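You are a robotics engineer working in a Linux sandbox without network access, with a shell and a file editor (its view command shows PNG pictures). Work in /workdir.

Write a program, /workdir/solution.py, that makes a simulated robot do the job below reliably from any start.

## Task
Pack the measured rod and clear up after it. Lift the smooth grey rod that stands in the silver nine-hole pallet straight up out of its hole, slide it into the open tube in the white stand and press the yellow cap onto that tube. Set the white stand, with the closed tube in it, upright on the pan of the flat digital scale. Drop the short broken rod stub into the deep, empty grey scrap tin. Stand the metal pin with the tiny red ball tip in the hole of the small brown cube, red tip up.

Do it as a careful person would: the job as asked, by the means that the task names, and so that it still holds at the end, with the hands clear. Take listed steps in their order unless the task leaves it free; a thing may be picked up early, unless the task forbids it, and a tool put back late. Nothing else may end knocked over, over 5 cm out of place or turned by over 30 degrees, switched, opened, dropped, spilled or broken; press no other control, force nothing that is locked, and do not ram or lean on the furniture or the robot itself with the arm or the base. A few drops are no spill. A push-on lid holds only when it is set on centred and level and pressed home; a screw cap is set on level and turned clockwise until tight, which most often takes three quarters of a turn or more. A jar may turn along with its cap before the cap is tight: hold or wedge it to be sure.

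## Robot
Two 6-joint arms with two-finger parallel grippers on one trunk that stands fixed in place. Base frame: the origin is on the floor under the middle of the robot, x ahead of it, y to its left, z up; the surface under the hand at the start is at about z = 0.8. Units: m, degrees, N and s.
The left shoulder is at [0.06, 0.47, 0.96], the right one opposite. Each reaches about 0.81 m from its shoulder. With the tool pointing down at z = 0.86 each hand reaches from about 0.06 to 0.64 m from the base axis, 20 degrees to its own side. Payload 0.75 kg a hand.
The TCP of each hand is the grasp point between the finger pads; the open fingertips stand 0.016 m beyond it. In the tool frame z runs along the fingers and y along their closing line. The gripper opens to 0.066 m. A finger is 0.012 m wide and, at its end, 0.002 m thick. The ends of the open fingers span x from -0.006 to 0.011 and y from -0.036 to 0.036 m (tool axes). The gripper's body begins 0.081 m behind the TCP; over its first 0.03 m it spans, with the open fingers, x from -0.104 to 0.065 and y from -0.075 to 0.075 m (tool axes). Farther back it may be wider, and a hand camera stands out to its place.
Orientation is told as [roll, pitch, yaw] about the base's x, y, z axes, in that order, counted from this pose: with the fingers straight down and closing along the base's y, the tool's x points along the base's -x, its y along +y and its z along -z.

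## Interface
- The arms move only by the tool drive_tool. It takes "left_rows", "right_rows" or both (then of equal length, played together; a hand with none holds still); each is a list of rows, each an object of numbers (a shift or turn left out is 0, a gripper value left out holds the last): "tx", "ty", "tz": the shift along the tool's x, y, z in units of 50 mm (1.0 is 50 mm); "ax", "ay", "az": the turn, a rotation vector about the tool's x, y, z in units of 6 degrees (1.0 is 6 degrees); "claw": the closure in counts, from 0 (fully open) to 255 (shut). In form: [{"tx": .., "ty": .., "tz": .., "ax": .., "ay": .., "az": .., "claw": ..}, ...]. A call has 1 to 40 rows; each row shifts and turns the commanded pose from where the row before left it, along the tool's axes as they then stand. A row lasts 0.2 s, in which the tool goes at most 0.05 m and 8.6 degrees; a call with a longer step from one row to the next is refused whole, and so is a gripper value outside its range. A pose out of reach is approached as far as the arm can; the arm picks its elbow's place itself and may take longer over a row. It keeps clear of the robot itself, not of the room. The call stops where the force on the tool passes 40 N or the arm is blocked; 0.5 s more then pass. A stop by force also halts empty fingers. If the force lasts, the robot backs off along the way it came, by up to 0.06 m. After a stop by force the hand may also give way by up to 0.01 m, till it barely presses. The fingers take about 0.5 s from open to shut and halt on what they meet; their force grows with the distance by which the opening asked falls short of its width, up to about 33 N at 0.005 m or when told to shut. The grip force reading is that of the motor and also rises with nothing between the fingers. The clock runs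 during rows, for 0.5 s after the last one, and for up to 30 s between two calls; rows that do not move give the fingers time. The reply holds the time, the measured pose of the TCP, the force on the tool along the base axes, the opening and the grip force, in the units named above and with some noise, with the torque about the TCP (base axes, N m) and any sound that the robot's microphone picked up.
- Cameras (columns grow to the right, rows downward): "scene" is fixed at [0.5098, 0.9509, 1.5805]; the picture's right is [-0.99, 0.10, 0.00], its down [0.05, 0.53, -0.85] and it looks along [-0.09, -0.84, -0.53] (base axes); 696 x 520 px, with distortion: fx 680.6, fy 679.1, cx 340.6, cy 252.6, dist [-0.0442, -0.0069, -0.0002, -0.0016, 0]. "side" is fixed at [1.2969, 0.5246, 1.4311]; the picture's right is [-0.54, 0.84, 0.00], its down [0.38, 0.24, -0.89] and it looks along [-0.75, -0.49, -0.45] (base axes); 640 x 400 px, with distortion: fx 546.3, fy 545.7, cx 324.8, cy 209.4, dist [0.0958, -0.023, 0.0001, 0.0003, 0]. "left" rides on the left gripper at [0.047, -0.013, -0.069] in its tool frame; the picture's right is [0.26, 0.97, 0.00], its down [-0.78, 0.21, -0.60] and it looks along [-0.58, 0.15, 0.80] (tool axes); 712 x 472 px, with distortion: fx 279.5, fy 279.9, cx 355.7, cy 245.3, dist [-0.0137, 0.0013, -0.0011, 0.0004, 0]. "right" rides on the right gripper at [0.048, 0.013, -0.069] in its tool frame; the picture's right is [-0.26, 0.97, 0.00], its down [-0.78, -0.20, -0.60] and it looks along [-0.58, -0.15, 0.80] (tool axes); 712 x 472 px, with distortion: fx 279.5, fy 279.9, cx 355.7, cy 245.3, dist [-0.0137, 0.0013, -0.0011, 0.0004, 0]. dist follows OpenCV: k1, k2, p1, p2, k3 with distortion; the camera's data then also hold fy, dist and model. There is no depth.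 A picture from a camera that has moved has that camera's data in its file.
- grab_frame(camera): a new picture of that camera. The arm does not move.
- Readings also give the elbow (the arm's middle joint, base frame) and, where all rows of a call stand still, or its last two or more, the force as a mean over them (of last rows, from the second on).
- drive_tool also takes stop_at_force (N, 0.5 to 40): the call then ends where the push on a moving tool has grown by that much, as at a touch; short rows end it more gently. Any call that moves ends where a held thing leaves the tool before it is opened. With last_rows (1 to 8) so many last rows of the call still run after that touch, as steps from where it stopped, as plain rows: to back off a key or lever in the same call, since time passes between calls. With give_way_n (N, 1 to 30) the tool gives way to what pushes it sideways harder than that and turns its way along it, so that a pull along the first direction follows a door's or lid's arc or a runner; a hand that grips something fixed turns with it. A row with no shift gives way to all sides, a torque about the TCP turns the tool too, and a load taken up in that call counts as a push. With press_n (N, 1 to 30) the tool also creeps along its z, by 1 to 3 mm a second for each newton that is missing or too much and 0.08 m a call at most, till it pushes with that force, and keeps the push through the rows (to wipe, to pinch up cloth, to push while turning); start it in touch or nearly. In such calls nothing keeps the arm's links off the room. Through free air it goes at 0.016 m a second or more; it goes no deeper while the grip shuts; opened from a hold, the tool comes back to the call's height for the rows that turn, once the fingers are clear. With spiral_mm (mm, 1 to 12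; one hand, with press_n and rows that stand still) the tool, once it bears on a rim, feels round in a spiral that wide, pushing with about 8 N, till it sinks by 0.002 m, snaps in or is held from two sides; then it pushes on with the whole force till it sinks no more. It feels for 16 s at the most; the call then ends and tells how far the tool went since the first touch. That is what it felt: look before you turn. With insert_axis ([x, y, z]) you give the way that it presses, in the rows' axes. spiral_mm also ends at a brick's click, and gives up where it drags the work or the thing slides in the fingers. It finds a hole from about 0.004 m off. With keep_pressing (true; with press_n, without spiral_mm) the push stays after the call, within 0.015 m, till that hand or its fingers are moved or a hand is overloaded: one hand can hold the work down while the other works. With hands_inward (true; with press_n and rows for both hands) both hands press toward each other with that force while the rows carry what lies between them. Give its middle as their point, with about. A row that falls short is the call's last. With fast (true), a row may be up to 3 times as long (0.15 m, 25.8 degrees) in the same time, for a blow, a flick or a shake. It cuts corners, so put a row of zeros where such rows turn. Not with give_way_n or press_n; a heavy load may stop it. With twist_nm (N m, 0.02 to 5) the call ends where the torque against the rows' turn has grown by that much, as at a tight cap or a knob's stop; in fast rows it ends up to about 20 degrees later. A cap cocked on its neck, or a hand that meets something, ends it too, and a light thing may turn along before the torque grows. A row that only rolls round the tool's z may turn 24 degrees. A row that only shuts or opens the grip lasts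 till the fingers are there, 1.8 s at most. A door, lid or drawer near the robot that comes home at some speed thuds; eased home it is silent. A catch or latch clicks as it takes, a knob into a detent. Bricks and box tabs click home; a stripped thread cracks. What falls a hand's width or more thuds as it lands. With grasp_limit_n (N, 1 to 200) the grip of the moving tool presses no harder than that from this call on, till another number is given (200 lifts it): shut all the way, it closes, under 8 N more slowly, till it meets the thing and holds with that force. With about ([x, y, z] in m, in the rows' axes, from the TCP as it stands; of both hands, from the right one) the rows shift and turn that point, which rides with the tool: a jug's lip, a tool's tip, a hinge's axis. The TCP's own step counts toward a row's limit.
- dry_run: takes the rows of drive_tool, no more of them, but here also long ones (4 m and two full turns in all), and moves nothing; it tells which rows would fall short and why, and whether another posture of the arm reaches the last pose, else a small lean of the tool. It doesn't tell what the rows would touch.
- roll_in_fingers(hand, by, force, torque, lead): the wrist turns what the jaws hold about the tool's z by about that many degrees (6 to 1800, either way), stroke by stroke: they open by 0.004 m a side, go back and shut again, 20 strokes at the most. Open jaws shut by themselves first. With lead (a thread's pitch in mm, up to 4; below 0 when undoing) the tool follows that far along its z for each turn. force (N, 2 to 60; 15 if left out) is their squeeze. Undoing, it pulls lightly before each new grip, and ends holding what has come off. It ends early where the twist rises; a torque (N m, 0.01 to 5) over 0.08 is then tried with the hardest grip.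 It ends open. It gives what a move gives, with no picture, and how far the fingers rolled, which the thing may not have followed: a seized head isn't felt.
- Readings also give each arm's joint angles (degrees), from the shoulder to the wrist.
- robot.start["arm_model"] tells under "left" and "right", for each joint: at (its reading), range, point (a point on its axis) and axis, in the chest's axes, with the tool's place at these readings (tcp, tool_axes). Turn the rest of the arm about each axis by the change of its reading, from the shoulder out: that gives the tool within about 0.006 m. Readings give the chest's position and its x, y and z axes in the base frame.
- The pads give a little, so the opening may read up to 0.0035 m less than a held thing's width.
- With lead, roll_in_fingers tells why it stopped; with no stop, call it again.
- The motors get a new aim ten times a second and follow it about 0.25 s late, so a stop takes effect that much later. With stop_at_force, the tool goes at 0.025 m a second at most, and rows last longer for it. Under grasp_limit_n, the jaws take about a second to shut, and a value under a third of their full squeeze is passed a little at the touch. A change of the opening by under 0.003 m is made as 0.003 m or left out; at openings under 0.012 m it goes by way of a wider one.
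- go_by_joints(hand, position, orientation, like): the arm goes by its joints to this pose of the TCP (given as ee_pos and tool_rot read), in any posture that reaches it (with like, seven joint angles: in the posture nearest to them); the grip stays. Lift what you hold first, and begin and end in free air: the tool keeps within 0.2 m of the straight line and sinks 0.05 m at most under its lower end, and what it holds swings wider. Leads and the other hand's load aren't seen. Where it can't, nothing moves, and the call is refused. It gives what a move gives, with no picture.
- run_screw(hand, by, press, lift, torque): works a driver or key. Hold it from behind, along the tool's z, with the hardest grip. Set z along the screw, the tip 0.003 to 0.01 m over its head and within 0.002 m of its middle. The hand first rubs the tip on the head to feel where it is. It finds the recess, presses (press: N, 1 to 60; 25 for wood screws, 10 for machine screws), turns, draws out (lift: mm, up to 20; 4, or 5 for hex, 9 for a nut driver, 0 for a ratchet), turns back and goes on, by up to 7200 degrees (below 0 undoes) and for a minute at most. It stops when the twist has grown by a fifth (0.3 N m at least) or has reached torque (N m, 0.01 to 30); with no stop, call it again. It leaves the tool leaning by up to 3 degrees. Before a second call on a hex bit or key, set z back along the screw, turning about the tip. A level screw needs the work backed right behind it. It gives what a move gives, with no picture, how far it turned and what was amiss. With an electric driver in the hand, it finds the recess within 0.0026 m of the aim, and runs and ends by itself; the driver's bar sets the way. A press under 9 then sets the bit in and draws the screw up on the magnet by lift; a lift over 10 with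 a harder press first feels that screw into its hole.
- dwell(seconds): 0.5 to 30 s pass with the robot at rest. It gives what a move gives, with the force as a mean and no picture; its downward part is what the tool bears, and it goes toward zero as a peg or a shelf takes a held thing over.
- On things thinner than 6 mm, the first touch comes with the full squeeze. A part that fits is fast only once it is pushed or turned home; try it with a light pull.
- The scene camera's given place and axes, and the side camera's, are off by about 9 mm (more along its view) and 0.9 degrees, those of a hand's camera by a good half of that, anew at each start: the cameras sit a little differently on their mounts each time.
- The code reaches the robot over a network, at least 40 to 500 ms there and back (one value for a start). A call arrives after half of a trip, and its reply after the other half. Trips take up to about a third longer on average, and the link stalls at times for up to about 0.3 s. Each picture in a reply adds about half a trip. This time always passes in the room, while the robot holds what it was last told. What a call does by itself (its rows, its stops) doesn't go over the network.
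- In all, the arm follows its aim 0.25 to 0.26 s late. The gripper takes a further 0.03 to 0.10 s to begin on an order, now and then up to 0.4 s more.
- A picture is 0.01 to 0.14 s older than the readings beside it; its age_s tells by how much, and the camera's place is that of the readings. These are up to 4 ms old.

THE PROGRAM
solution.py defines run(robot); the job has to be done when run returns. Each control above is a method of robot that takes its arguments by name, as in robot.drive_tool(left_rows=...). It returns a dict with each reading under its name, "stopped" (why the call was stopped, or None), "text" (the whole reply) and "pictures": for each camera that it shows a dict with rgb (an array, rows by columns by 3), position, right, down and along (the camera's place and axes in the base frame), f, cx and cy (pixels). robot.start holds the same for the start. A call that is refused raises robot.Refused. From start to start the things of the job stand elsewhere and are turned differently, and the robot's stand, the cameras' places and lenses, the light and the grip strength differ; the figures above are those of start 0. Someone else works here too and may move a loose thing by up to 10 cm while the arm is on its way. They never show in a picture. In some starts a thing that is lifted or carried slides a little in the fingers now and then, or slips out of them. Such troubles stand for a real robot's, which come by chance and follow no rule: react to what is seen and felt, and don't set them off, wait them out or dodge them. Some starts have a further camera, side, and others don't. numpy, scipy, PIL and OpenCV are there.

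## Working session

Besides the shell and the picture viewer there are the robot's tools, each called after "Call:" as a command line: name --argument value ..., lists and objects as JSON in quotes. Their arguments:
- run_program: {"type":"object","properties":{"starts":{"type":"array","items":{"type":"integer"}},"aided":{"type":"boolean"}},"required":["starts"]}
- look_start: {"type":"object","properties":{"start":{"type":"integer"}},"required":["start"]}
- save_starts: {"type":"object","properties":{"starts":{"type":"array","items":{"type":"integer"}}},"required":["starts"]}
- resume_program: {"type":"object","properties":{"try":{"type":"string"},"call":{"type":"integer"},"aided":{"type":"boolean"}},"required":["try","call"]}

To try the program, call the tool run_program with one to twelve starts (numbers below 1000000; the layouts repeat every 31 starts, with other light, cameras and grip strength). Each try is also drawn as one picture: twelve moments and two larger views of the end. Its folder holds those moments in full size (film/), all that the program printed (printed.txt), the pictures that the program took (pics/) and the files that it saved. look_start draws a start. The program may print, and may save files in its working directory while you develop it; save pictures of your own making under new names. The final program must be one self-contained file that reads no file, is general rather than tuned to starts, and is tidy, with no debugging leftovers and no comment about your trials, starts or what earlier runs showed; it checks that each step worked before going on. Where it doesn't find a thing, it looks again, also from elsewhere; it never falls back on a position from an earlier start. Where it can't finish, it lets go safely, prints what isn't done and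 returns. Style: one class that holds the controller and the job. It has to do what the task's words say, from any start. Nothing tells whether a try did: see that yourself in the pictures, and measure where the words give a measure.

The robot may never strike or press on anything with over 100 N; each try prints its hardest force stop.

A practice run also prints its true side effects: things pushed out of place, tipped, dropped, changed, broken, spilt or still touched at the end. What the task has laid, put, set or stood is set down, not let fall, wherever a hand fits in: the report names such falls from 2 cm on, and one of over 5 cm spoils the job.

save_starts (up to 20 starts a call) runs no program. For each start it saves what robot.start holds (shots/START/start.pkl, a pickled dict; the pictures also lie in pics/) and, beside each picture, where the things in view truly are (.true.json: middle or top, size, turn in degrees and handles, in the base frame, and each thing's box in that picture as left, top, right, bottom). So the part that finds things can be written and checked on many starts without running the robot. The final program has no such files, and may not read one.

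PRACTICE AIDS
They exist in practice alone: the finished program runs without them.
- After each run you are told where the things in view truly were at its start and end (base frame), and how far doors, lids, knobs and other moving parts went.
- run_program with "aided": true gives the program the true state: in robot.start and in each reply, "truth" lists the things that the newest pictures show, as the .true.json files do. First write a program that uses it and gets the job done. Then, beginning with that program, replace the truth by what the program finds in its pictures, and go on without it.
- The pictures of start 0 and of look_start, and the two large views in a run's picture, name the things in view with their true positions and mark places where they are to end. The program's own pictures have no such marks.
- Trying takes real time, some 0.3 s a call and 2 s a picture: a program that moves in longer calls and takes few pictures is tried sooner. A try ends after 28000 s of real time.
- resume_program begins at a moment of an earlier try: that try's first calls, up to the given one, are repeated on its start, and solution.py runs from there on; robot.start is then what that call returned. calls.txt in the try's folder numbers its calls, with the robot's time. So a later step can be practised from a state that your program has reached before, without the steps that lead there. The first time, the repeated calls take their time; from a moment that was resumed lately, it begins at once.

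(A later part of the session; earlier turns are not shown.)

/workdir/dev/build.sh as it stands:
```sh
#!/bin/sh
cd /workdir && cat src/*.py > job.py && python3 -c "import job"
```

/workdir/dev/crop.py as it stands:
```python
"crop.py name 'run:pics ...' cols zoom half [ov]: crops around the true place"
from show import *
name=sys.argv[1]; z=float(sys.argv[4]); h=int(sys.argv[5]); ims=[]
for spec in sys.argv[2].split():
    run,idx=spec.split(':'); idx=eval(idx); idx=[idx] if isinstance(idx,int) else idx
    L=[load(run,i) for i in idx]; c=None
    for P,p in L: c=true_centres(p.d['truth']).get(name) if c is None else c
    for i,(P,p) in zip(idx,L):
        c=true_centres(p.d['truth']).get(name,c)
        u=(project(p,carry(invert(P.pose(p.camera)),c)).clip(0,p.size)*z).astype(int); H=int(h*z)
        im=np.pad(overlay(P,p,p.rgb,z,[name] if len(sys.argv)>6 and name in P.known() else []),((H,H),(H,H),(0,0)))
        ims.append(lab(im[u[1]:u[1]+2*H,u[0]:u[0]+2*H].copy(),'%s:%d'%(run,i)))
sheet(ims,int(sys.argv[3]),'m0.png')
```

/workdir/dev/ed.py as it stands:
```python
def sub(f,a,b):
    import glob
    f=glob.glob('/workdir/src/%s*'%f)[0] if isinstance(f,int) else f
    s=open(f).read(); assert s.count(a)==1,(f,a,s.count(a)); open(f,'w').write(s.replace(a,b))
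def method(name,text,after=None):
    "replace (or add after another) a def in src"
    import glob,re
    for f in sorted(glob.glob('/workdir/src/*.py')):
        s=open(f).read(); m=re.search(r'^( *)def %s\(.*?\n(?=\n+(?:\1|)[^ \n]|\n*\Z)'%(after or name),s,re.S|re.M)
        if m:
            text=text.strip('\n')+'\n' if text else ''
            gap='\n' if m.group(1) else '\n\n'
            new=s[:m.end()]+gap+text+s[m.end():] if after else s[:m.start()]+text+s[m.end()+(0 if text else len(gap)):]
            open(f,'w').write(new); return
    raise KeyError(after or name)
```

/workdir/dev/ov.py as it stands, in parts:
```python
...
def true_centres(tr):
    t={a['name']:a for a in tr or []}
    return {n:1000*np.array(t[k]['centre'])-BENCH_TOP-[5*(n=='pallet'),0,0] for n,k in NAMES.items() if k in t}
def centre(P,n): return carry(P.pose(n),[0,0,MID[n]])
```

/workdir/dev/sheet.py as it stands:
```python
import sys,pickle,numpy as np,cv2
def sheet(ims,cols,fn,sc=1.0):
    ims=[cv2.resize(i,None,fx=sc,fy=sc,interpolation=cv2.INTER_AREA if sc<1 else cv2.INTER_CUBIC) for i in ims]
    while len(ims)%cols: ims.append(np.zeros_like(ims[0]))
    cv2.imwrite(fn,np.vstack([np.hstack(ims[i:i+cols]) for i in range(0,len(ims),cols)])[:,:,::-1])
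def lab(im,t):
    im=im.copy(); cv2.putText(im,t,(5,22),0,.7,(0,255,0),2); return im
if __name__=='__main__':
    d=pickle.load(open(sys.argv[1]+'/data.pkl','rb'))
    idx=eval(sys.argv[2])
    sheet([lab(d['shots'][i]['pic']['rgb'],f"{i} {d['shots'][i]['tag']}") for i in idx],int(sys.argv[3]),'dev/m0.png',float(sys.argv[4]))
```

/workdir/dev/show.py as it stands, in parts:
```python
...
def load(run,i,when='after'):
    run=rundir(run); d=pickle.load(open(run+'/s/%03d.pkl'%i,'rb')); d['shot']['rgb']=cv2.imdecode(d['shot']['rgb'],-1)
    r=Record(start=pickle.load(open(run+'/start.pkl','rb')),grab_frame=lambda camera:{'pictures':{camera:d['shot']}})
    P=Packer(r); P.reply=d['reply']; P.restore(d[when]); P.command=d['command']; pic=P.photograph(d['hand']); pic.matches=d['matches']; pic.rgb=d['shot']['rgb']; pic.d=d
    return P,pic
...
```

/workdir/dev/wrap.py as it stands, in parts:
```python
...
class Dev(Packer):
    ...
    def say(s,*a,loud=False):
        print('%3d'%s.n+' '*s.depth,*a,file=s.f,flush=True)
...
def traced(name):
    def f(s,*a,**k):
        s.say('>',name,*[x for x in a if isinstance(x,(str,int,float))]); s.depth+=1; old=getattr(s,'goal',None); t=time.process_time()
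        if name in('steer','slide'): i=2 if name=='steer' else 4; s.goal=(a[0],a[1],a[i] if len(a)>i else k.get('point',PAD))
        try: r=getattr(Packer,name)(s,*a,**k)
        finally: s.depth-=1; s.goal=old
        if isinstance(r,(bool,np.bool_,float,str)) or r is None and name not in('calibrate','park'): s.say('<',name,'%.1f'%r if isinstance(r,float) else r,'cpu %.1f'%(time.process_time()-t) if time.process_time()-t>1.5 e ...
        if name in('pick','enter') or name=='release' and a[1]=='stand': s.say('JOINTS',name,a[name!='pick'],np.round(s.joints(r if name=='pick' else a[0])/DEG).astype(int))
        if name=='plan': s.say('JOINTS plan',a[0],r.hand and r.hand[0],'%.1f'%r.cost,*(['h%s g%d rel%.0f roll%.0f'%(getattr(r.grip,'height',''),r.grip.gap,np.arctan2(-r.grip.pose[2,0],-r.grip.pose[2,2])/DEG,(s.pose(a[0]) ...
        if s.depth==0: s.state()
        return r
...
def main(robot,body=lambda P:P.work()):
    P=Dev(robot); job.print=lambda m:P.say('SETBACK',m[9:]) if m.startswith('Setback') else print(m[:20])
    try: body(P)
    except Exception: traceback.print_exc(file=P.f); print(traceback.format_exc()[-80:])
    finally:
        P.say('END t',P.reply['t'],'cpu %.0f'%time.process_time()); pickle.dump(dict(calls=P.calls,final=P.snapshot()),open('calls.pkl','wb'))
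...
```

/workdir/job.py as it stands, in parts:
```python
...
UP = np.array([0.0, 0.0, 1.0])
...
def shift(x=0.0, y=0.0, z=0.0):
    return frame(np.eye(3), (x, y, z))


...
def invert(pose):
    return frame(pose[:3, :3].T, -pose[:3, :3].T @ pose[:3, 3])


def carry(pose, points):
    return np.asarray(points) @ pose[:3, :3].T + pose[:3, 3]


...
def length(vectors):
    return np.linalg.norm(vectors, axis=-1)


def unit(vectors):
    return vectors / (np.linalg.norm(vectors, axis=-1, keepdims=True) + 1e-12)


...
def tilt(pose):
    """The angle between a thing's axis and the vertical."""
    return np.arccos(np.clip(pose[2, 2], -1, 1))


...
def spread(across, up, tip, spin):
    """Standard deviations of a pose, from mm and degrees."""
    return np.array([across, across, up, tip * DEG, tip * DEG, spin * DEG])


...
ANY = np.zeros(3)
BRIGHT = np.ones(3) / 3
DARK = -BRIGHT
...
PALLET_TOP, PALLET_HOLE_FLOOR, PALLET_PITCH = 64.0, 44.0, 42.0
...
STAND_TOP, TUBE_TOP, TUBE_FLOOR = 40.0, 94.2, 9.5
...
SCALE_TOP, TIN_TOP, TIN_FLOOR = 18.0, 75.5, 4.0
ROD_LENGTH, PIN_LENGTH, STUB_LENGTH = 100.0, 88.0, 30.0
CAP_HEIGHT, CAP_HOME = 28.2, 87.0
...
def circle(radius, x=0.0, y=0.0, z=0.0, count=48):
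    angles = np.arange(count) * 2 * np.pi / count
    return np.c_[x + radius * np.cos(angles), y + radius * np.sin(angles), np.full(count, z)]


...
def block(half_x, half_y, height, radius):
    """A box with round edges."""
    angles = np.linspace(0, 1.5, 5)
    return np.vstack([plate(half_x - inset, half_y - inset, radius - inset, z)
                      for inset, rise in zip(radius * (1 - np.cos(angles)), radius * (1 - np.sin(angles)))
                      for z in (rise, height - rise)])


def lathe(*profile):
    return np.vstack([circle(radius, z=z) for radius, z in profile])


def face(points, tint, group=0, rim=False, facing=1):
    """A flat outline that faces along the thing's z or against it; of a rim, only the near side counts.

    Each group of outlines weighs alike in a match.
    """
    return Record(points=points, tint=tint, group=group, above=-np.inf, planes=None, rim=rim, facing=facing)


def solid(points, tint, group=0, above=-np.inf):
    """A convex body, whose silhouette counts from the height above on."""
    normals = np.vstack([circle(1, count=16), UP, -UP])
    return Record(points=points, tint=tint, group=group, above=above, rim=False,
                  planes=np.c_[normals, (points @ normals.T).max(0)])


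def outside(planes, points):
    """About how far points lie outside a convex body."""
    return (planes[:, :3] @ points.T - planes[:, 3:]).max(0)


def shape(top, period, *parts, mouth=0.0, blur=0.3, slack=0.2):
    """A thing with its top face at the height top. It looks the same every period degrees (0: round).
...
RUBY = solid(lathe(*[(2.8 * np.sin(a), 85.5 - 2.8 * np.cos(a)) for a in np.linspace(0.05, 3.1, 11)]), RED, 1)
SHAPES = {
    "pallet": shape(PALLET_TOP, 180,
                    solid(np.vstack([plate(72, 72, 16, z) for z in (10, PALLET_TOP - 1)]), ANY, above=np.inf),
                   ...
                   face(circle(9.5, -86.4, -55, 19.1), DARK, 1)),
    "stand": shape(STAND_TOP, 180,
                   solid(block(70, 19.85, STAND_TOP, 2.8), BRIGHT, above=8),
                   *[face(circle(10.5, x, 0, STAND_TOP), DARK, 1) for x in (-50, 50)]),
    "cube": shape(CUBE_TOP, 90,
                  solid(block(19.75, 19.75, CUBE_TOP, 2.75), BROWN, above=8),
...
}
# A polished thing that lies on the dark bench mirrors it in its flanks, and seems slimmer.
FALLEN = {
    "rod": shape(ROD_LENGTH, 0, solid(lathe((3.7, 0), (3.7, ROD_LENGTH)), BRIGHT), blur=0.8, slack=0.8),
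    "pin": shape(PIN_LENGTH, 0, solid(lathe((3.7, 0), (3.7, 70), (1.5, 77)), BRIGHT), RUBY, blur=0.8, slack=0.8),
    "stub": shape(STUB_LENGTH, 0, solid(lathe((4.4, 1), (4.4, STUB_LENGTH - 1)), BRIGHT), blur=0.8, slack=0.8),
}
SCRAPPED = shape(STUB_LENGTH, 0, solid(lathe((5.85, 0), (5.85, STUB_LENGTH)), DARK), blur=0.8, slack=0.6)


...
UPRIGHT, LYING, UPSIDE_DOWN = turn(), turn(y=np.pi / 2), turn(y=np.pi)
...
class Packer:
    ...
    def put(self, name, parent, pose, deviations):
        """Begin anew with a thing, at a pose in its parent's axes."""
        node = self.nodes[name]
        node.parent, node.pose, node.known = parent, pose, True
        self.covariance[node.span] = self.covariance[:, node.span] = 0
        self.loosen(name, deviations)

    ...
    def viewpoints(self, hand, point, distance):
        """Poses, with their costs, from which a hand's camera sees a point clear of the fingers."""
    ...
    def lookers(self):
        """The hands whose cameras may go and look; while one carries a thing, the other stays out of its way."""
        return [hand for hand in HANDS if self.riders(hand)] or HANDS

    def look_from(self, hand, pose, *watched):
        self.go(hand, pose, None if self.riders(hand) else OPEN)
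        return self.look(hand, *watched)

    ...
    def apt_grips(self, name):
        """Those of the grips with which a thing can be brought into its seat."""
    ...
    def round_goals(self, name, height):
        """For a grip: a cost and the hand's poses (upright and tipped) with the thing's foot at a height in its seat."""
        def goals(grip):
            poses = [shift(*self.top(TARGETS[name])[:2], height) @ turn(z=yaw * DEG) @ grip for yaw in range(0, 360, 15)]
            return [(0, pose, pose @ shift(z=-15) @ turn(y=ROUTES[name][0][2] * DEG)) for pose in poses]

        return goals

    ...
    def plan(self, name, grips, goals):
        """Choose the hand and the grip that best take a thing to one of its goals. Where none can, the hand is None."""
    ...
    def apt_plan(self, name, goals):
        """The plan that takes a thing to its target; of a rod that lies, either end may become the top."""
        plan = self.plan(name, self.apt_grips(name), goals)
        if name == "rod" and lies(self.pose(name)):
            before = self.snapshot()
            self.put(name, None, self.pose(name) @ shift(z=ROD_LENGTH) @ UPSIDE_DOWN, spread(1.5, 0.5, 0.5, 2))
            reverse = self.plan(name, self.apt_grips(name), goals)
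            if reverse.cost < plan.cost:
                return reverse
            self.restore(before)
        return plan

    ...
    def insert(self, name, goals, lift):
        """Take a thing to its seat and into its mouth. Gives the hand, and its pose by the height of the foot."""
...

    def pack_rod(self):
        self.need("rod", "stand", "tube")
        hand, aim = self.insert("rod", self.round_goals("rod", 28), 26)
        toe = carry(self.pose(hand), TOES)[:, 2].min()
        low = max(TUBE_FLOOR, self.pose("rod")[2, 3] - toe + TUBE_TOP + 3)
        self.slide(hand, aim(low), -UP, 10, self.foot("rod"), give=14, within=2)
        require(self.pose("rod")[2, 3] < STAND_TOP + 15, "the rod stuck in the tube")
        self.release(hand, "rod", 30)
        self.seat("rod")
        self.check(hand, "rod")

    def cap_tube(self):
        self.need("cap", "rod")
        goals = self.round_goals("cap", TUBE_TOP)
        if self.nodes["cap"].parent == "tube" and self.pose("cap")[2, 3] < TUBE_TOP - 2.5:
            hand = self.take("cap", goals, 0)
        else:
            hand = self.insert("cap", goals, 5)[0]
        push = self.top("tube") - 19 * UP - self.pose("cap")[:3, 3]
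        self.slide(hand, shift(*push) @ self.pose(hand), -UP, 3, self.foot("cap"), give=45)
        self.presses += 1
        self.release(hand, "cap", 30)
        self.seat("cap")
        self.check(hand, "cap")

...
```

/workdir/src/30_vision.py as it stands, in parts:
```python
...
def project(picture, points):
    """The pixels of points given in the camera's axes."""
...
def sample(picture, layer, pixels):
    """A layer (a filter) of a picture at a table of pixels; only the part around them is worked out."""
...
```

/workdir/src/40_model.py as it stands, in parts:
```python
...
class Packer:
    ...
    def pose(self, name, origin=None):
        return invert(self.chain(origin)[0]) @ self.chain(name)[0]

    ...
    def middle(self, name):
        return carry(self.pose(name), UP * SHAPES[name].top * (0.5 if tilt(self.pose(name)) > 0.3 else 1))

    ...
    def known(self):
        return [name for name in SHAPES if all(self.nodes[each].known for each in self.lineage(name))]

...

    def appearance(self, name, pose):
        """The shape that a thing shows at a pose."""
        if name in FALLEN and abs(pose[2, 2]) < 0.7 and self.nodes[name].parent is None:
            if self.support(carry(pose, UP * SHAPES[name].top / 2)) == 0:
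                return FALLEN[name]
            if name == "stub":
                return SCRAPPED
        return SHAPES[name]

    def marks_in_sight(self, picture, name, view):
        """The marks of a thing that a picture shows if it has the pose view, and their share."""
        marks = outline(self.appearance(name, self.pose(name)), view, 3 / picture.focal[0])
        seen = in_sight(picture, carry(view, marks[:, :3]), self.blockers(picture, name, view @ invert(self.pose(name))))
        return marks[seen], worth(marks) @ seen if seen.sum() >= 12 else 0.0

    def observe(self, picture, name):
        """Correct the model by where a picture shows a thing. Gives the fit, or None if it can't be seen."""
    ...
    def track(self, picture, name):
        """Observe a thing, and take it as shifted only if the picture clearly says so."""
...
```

View /workdir/dev/m0.png

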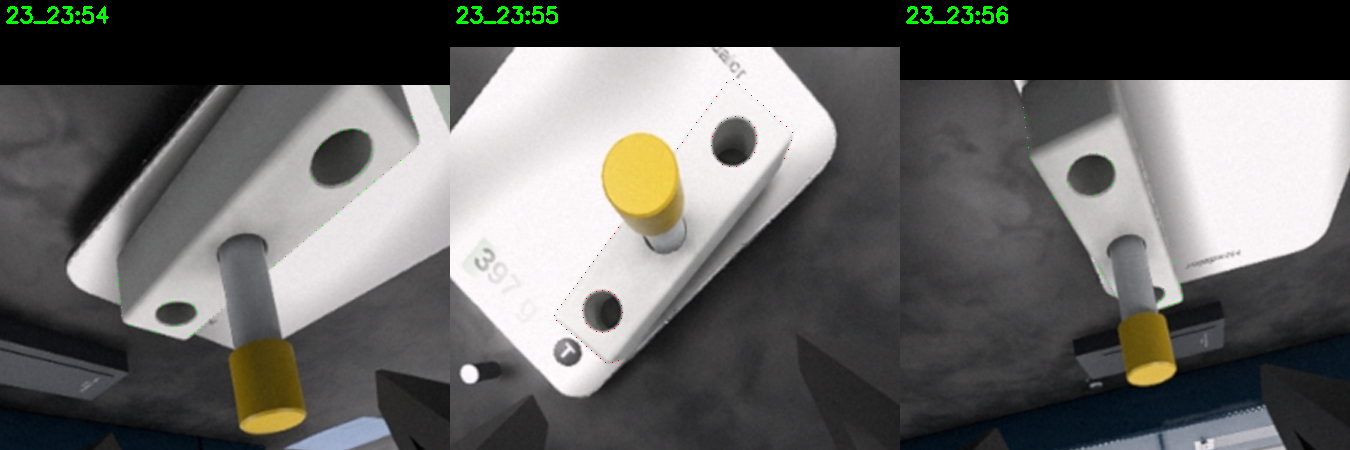

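```bash
cd /workdir/dev; cat > /tmp/e9.py <<'EOF'
from ed import *
sub(20,'''# A polished thing that lies on the dark bench mirrors it in its flanks, and seems slimmer.
FALLEN = {
    "rod": shape(ROD_LENGTH, 0, solid(lathe((3.7, 0), (3.7, ROD_LENGTH)), BRIGHT), blur=0.8, slack=0.8),
    "pin": shape(PIN_LENGTH, 0, solid(lathe((3.7, 0), (3.7, 70), (1.5, 77)), BRIGHT), RUBY, blur=0.8, slack=0.8),
    "stub": shape(STUB_LENGTH, 0, solid(lathe((4.4, 1), (4.4, STUB_LENGTH - 1)), BRIGHT), blur=0.8, slack=0.8),
}
SCRAPPED = shape(STUB_LENGTH, 0, solid(lathe((5.85, 0), (5.85, STUB_LENGTH)), DARK), blur=0.8, slack=0.6)
''','''# How things look where they have fallen or been put, by the height of what they rest on. A polished thing on the
# dark bench mirrors it in its flanks, and seems slimmer; the stand is no brighter than the scale.
LOOKS = {
    ("rod", 0): shape(ROD_LENGTH, 0, solid(lathe((3.7, 0), (3.7, ROD_LENGTH)), BRIGHT), blur=0.8, slack=0.8),
    ("pin", 0): shape(PIN_LENGTH, 0, solid(lathe((3.7, 0), (3.7, 70), (1.5, 77)), BRIGHT), RUBY, blur=0.8, slack=0.8),
    ("stub", 0): shape(STUB_LENGTH, 0, solid(lathe((4.4, 1), (4.4, STUB_LENGTH - 1)), BRIGHT), blur=0.8, slack=0.8),
    ("stub", TIN_FLOOR): shape(STUB_LENGTH, 0, solid(lathe((5.85, 0), (5.85, STUB_LENGTH)), DARK), blur=0.8, slack=0.6),
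    ("stand", SCALE_TOP): shape(STAND_TOP, 180, solid(block(70, 19.85, STAND_TOP, 2.8), ANY, above=8), *SPARE_HOLES),
}
''')
sub(20,'''    "stand": shape(STAND_TOP, 180,
                   solid(block(70, 19.85, STAND_TOP, 2.8), BRIGHT, above=8),
                   *[face(circle(10.5, x, 0, STAND_TOP), DARK, 1) for x in (-50, 50)]),
''','''    "stand": shape(STAND_TOP, 180, solid(block(70, 19.85, STAND_TOP, 2.8), BRIGHT, above=8), *SPARE_HOLES),
''')
sub(20,'''SHAPES = {
''','''SPARE_HOLES = [face(circle(10.5, x, 0, STAND_TOP), DARK, 1) for x in (-50, 50)]
SHAPES = {
''')
method('appearance','''
    def appearance(self, name, pose):
        """The shape that a thing shows at a pose."""
        if name == "stand" or abs(pose[2, 2]) < 0.7 and self.nodes[name].parent is None:
            return LOOKS.get((name, self.support(carry(pose, UP * SHAPES[name].top / 2), name)), SHAPES[name])
        return SHAPES[name]
''')
method('support','''
    def support(self, point, without=None):
        """The height of the surface under a point."""
        floors = {"pallet": PALLET_TOP, "stand": STAND_TOP, "scale": SCALE_TOP, "tin": TIN_FLOOR}
        tops = [floor for name, floor in floors.items() if self.nodes[name].known and name != without
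                and outside(SHAPES[name].solids[0].planes, carry(invert(self.pose(name)), [[*point[:2], 14]]))[0] < 0]
        return max(tops, default=0.0)
''')
EOF
./py /tmp/e9.py; ./build.sh; cat > t3.py <<'EOF'
from show import *
name=sys.argv[1]
for spec in sys.argv[2:]:
    run,idx=spec.split(':')
    for i in eval('['+idx+']') if '(' not in idx else eval(idx):
        P,p=load(run,i,'before')
        if name not in P.known(): continue
        for n in P.known():
            if n!=name: P.observe(p,n)
        f=P.track(p,name); print(run,i,'%.2f'%p.matches.get(name,0),'->',f and '%.2f'%f.match,centre(P,name).round(1),true_centres(p.d['truth']).get(name,np.zeros(3)).round(1))
EOF
./py t3.py stand 23_23:54,55,56; grep -h "PIC" ../runs/023_start28/log.txt | grep stand | tail -12 | cut -c1-160
```

```text
23_23 54 0.70 -> 0.99 [ 616.8 -126.2   37.9] [ 624. -124.   38.]
23_23 55 0.50 -> 0.90 [ 616.9 -126.2   37.9] [ 624. -124.   38.]
23_23 56 0.78 -> 0.87 [ 617.  -126.1   37.8] [ 624. -124.   38.]
161   PIC 43 r pallet 0.59 scale 1.00 stand 1.00 cube 0.88 tube 0.96 rod 0.71 pin 0.78 stub 0.94 cap 1.00 
212   PIC 49 r pallet 0.70 pin 0.70 stand 1.00 tube 0.88 cap 0.62 | cap in hand [19.0 0.2 14.2] ax [61.3 0.0]
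220    PIC 51 r stand 1.00 cube 0.75 tin 0.72 cap 0.94 stub 0.95 scale 1.00 
224   PIC 53 r cap 0.98 tube 0.84 stand 0.98 
229   PIC 54 r cap 0.80 tube 0.93 stand 0.96 
234   PIC 55 r stand 0.94 cap 0.87 tube 0.89 | stand in hand [0.8 0.4 35.0] ax [33.4 -0.4]
240  PIC 56 r cap 0.84 tube 0.91 stand 0.77 | stand in hand [0.8 0.4 35.1] ax [33.5 -0.4]
253  PIC 58 r scale 1.00 cap 1.00 tube 0.92 stand 0.66 
255   PIC 59 r stand 0.50 stub 0.97 
280  PIC 63 r scale 0.96 stand 0.92 tin 0.81 
283  PIC 64 l pallet 0.56 scale 0.96 stand 0.86 cap 0.97 tube 0.82 pin 0.87 tin 0.88 
343   PIC 72 r stand 0.68 tube 0.94 cap 1.00 
```

```bash
cd /workdir/dev; ./py t3.py stand 23_28:56,58,59,63,64,72; ./py crop.py cap "23_32:range(29,45) 23_28:range(38,46) 23_30:range(58,66)" 8 2 45
```

```text
23_28 56 0.77 -> 0.94 [ 571.1 -134.9   58.9] [ 577. -140.   58.]
23_28 58 0.66 -> 0.88 [ 574.1 -132.3   38.2] [ 580. -138.   38.]
23_28 59 0.50 -> 1.00 [ 574.5 -132.5   38.2] [ 580. -138.   38.]
23_28 63 0.92 -> 1.00 [ 573.9 -132.3   37.4] [ 580. -138.   38.]
23_28 64 0.86 -> 0.96 [ 574.1 -132.4   37.9] [ 580. -138.   38.]
23_28 72 0.68 -> 0.96 [ 574.2 -132.4   37.8] [ 580. -138.   38.]
```

View /workdir/dev/m0.png

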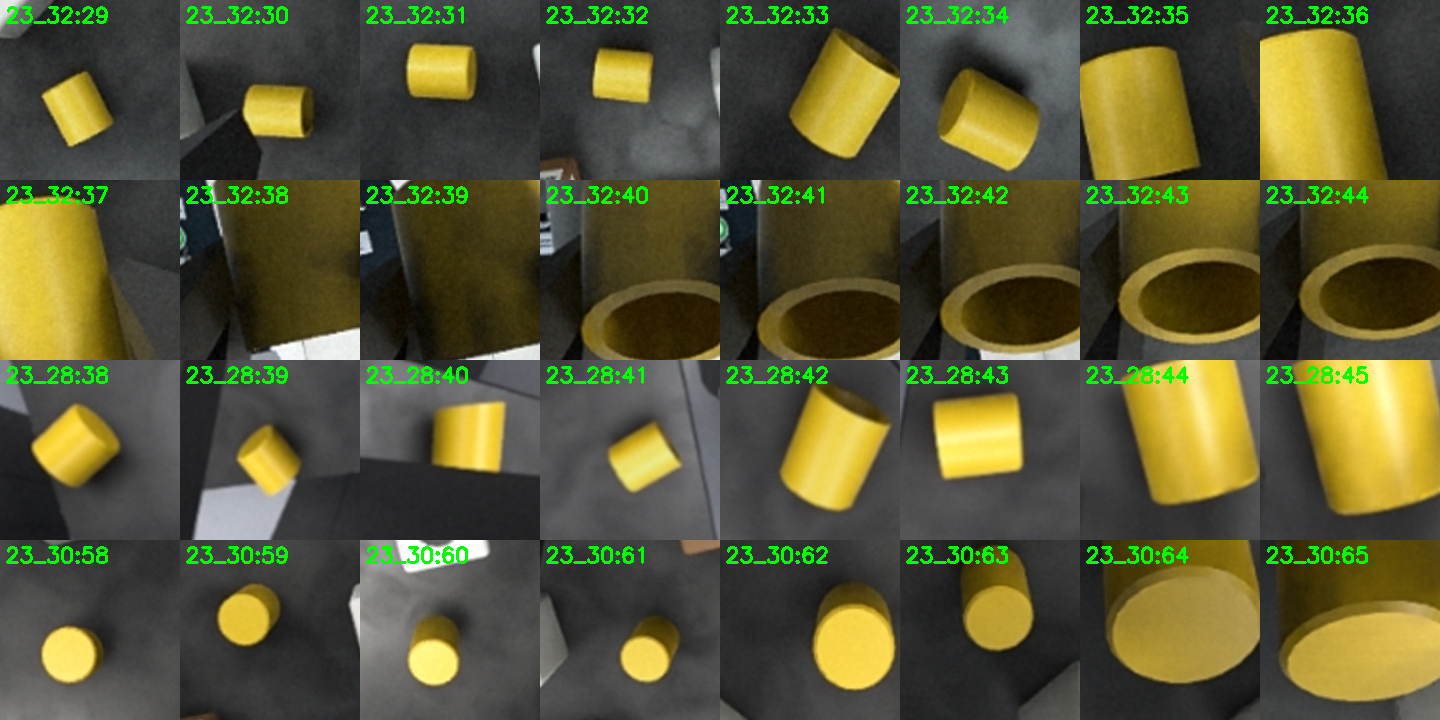

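```bash
cd /workdir/dev; cat > t4.py <<'EOF'
from show import *
for spec in sys.argv[1:]:
    run,idx=spec.split(':')
    for i in eval('['+idx+']') if '(' not in idx else eval(idx):
        try: P,p=load(run,i)
        except FileNotFoundError: break
        if 'cap' not in P.known() or p.matches.get('cap',0)<.6 or P.nodes['cap'].parent in HANDS: continue
        view=P.pose('cap',p.camera); c=carry(view,UP*14); facing=-unit(c)@view[:3,2]
        if abs(facing)<.25 or length(c)>260: continue
        z=CAP_HEIGHT*(facing>0)
        rings=np.array([circle(r,z=z) for r in (10.7,7.5,4)])
        L=sample(p,linear_light,project(p,carry(view,rings)))[...,:2].mean(2)
        d=np.log(L[0]/L[1]); e=np.log(L[0]/L[2])
        t=[a for a in p.d['truth'] if a['name']=='tube cap']
        print(run,i,'d%.0f facing %.2f tilt %.0f'%(length(c),facing,tilt(P.pose('cap'))/DEG),'med %.2f %.2f abs %.2f'%(np.median(d),np.median(e),np.median(abs(d))),'std %.2f'%np.log(L[1]).std())
EOF
./py t4.py "23_32:range(10,110)" "23_28:range(12,46)" "23_30:range(55,66)"
```

```text
23_32 12 d234 facing 0.93 tilt 0 med -0.02 -0.03 abs 0.03 std 0.01
23_32 14 d232 facing 0.82 tilt 0 med -0.05 -0.05 abs 0.05 std 0.01
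23_32 26 d121 facing 0.82 tilt 0 med 0.01 0.02 abs 0.02 std 0.05
23_32 27 d102 facing 0.74 tilt 0 med -0.01 -0.02 abs 0.02 std 0.02
23_32 34 d219 facing -0.34 tilt 90 med -0.01 -0.06 abs 0.18 std 0.13
23_32 47 d150 facing 0.88 tilt 4 med 3.03 3.33 abs 3.03 std 0.87
23_32 48 d129 facing 0.80 tilt 3 med 1.38 1.62 abs 1.38 std 0.90
23_32 49 d101 facing 0.70 tilt 2 med 1.06 1.27 abs 1.09 std 0.52
23_32 58 d164 facing 0.87 tilt 4 med 2.88 3.25 abs 2.88 std 0.87
23_32 59 d123 facing 0.79 tilt 3 med 2.18 2.54 abs 2.18 std 0.51
23_32 60 d101 facing 0.64 tilt 3 med 2.00 2.62 abs 2.00 std 0.51
23_32 69 d164 facing 0.78 tilt 2 med 2.39 2.86 abs 2.39 std 0.51
23_32 70 d119 facing 0.78 tilt 2 med 2.54 3.12 abs 2.54 std 0.60
23_32 71 d101 facing 0.65 tilt 2 med 1.93 2.49 abs 1.93 std 0.47
23_32 85 d190 facing 0.26 tilt 90 med 0.44 0.65 abs 0.80 std 0.65
23_32 86 d221 facing -0.28 tilt 90 med -0.02 -0.06 abs 0.12 std 0.11
23_32 109 d141 facing 0.55 tilt 1 med 1.37 1.64 abs 1.37 std 0.57
23_28 12 d230 facing 0.94 tilt 0 med -0.03 -0.03 abs 0.03 std 0.01
23_28 13 d243 facing 0.85 tilt 0 med -0.09 -0.09 abs 0.09 std 0.01
23_28 14 d212 facing 0.90 tilt 0 med -0.02 -0.02 abs 0.02 std 0.01
23_28 35 d120 facing 0.83 tilt 0 med -0.00 -0.02 abs 0.02 std 0.07
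23_28 36 d100 facing 0.74 tilt 0 med -0.05 -0.06 abs 0.05 std 0.04
23_28 42 d188 facing -0.27 tilt 90 med 0.63 0.34 abs 0.63 std 0.32
23_30 55 d101 facing 0.76 tilt 0 med 0.01 0.04 abs 0.03 std 0.10
23_30 56 d83 facing 0.62 tilt 0 med -0.06 -0.08 abs 0.06 std 0.10
23_30 62 d202 facing 0.96 tilt 0 med -0.01 -0.01 abs 0.02 std 0.02
23_30 63 d233 facing 0.86 tilt 0 med -0.04 -0.05 abs 0.04 std 0.02
23_30 64 d101 facing 0.76 tilt 0 med 0.01 0.02 abs 0.04 std 0.09
23_30 65 d83 facing 0.62 tilt 0 med -0.04 -0.09 abs 0.05 std 0.11
```

```bash
cd /workdir/dev; cat > /tmp/e10.py <<'EOF'
from ed import *
method('look_at','''
    def look_at(self, point, distance, earlier=(), watched=(), hands=None, along=np.zeros(3)):
        """A list with a picture of a point, from another side than the earlier ones or along a line, if one can be had."""
        views = []
        for hand in hands or self.lookers():
            for cost, pose in self.viewpoints(hand, point, distance):
                camera = pose @ self.nodes[hand + " camera"].pose
                cost += sum(4 * np.exp(-length(camera[:3, 3] - old.eye) / 70) for old in earlier)
                cost -= 10 * abs(unit(camera[:3, 3] - point) @ along)
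                cost -= sum(6 * self.marks_in_sight(self.lenses[hand], name, invert(camera) @ self.pose(name))[1]
                            for name in watched)
                views.append((cost + length((pose - self.pose(hand))[:3, 3]) / 400, hand, pose))
        return [self.look_from(*min(views, key=first)[1:], *watched)] if views else []
''')
method('confirm','''
    def confirm(self, name, along=np.zeros(3)):
        """Look from up to three sides for a thing about where the model has it. Gives the picture that shows it."""
        pictures = []
        for distance in (210, 240, 290):
            pictures += self.look_at(self.middle(name), distance, pictures, [name], along=along)
            if pictures and name in pictures[-1].seen:
                return pictures[-1]
        return None
''')
method('reverse','''
    def reverse(self, name):
        """Take a loose thing to be the other way round."""
        self.put(name, None, self.pose(name) @ shift(z=SHAPES[name].top) @ UPSIDE_DOWN, spread(1.5, 0.5, 0.5, 2))
''',after='seat')
sub(60,'''            self.put(name, None, self.pose(name) @ shift(z=ROD_LENGTH) @ UPSIDE_DOWN, spread(1.5, 0.5, 0.5, 2))
            reverse = self.plan(name, self.apt_grips(name), goals)
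            if reverse.cost < plan.cost:
                return reverse
''','''            self.reverse(name)
            other = self.plan(name, self.apt_grips(name), goals)
            if other.cost < plan.cost:
                return other
''')
method('orient_cap','''
    def orient_cap(self):
        """Look at an end of the cap: the open one is darker inside than on its rim."""
        if picture := self.confirm("cap", self.pose("cap")[:3, 2]):
            view = self.pose("cap", picture.camera)
            top_shows = view[:3, 2] @ carry(view, UP * CAP_HEIGHT / 2) < 0
            rings = np.array([circle(radius, z=CAP_HEIGHT * top_shows) for radius in (10.7, 7.5)])
            rim, inside = sample(picture, linear_light, project(picture, carry(view, rings)))[..., 0]
            if (np.mean(inside < 0.8 * rim) > 0.5) == top_shows:
                self.reverse("cap")
''',after='pack_rod')
sub(60,'''        goals = self.round_goals("cap", TUBE_TOP)
''','''        if self.nodes["cap"].parent is None:
            self.orient_cap()
        goals = self.round_goals("cap", TUBE_TOP)
''')
sub('/workdir/dev/wrap.py',"        if isinstance(r,(bool,","        if name=='confirm': s.say('< confirm',bool(r))\n        elif isinstance(r,(bool,")
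EOF
./py /tmp/e10.py; ./build.sh; cat build.sh; time ./fk 7 | tail -8
cat > ../solution.py <<'EOF'
import sys; sys.path.insert(0,'/workdir/dev')
from wrap import *
def run(robot): main(robot)
EOF
```

```text
#!/bin/sh
cd /workdir && cat src/*.py > job.py && python3 -c "import job"
^^^^^^
AttributeError: 'types.SimpleNamespace' object has no attribute 'camera'

7: plan rod r 5.2 h84 g34 rel40 roll0 1s [ 34 23 86 -33 41 54] [ 33 39 56 11 46 -17] t 0.0 cpu 2 
real	0m1.825s
user	0m1.782s
sys	0m0.049s
```

```bash
cd /workdir/dev; cat fake.py fk
```

```text
"smoke test with an ideal arm; the model comes from saved truth and every look succeeds: fake.py start"
import sys,os,pickle,json,glob; sys.path[:0]=['/workdir','/workdir/dev']
os.makedirs('/tmp/fake',exist_ok=True); os.chdir('/tmp/fake')
import wrap; from wrap import *
def truth(n):
    T=[]
    for f in glob.glob('/workdir/shots/%d/**/*.true.json'%n,recursive=True):
        j=json.load(open(f)); T+=j if isinstance(j,list) else j['things']
    return T
def fill(P,n):
    R.P=P
    c=true_centres(truth(n)); s=spread(.2,.2,.1,.1); t=c.get('tube',c.get('stand'))
    for k,o in dict(pallet=(-73,-168),scale=(20,150),stand=(0,0),cube=(-180,-50),cap=(-130,20),tin=(-150,250),stub=(-120,90)).items(): P.put(k,None,shift(*(c[k][:2] if k in c else t[:2]+o)),s)
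    P.put('tube','stand',np.eye(4),s); P.put('rod','pallet',shift(42,42,44),s); P.put('pin',None,shift(t[0]-95,t[1]-131-44,69)@turn(x=-np.pi/2),s)
class R:
    Refused=KeyError
    def __init__(s,n):
        s.start=pickle.load(open('/workdir/shots/%d/start.pkl'%n,'rb')); s.p={h:read_pose(s.start,h) for h in HANDS}; s.r={k:v for k,v in s.start.items() if k not in('pictures','arm_model')}
        s.L={h:read_links(s.start,h) for h in HANDS}; s.q={h:backward(s.L[h],s.p[h])+SAG for h in HANDS}
    def drive_tool(s,**k):
        for h in HANDS:
            for r in k.get(h+'_rows',[]):
                s.p[h]=s.p[h]@from_step(np.array([r.get(a,0) for a in('tx','ty','tz','ax','ay','az')])*np.repeat([50,6*DEG],3))
                c=backward(s.L[h],s.p[h])+SAG; old=s.q[h]; s.q[h]=np.clip(s.q[h],c-STICK,c+STICK)
                P=R.P
                if P.nodes['stand'].parent==h:
                    foot=(forward(s.L[h],s.q[h])[0]@P.nodes['stand'].pose)[:3,3]
                    if foot[2]<min(P.support(foot)%40-.7,(forward(s.L[h],old)[0]@P.nodes['stand'].pose)[2,3]): s.q[h]=old
                if 'claw' in r: s.r[h+'_finger_gap']=.066*(1-r['claw']/255)
            p=forward(s.L[h],s.q[h])[0]
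            s.r={**s.r,h+'_ee_pos':(p[:3,3]+BENCH_TOP)/1e3,h+'_tool_rot':Rotation.from_matrix((p@turn(y=np.pi))[:3,:3]).as_euler('xyz',degrees=True)}
        return s.r
if __name__=='__main__':
    n=int(sys.argv[1]); Dev.survey=lambda s:(fill(s,n),exec(os.environ.get('PUT',''),globals(),dict(s=s)))
    Dev.look=lambda s,hand,*a,**k:Record(eye=s.pose(hand+' camera')[:3,3],seen=set(s.known()),missed=set(),fits={k:Record(match=1,shown=1,surprise=0) for k in s.known()})
    def gap(s,hand):
        g=1000*s.reply[hand+'_finger_gap']
        for m in OPENINGS:
            if m in s.known() and outside(SHAPES[m].solids[0].planes,carry(s.pose(hand,m),[PAD,[2,0,13]])).min()<1: g=max(g,SHAPES[m].width-1)
        return g
    Dev.gap=gap
    Dev.find=lambda s,p,name,r=0:s.put('stub',None,s.pose('tin')@shift(z=4),spread(.2,.2,.1,.1)) or True
    def look(s,hand,*a,L=Dev.look):
        if s.nodes['cap'].parent=='tube': s.nodes['cap'].pose=shift(z=87); s.snapped=True
        if s.nodes['stand'].parent is None and s.support(s.top('stand'))==18: s.nodes['stand'].pose[2,3]=18
        return L(s,hand)
    Dev.look=look
    Dev.scale_in_view=lambda s:True
    def drive(s,hand,aims,gap=None,D=Dev.drive,**o):
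        if s.nodes['stand'].parent==hand and aims:
            t=max(tilt(a@s.nodes['stand'].pose) for a in aims)/DEG
            if t>3: s.say('JOINTS tilt %.1f'%t)
        return D(s,hand,aims,gap,**o)
    Dev.drive=drive
    exec(os.environ.get('PRE','')); main(R(n))
#!/bin/bash
cd /workdir/dev; export OMP_NUM_THREADS=1
for n in "$@"; do python3 fake.py $n | tail -3; echo -n "$n: "; grep "JOINTS\|END" /tmp/fake/log.txt | grep -v "relax" | uniq -f2 | tr -s ' ' | awk '{printf "%s ", substr($0, index($0,$3))} END{print ""}' | sed "s/[(',)]//g" | sed "s,enter [a-z]* ,,g; s,pick [a-z]* ,,g" | cut -c1-800; done
```

```bash
cd /workdir/dev; sed -i 's/    Dev.scale_in_view=lambda s:True/    Dev.scale_in_view=lambda s:True; Dev.orient_cap=lambda s:s.confirm("cap",UP) and None/' fake.py; time ./fk 7 | tail -8
```

```text
7: plan rod r 5.2 h84 g34 rel40 roll0 1s [ 34 23 86 -33 41 54] [ 33 39 56 11 46 -17] plan cap r 7.5 h18 g48 rel35 roll0 1s [ 55 45 72 -40 57 91] [36 45 56 -5 45 8] plan stand r 21.4 h g60 rel50 roll0 0s [ 46 48 71 -62 39 89] release stand [41 47 55 6 29 -7] plan stub l 9.3 h18 g30 rel50 roll0 1s [-55 55 61 49 26 -63] plan pin r 12.7 h44 g26 rel65 roll0 0s [ 37 48 51 -20 96 -52] [ 64 47 75 -59 92 126] t 0.0 cpu 6 
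real	0m6.484s
user	0m6.402s
sys	0m0.094s
```

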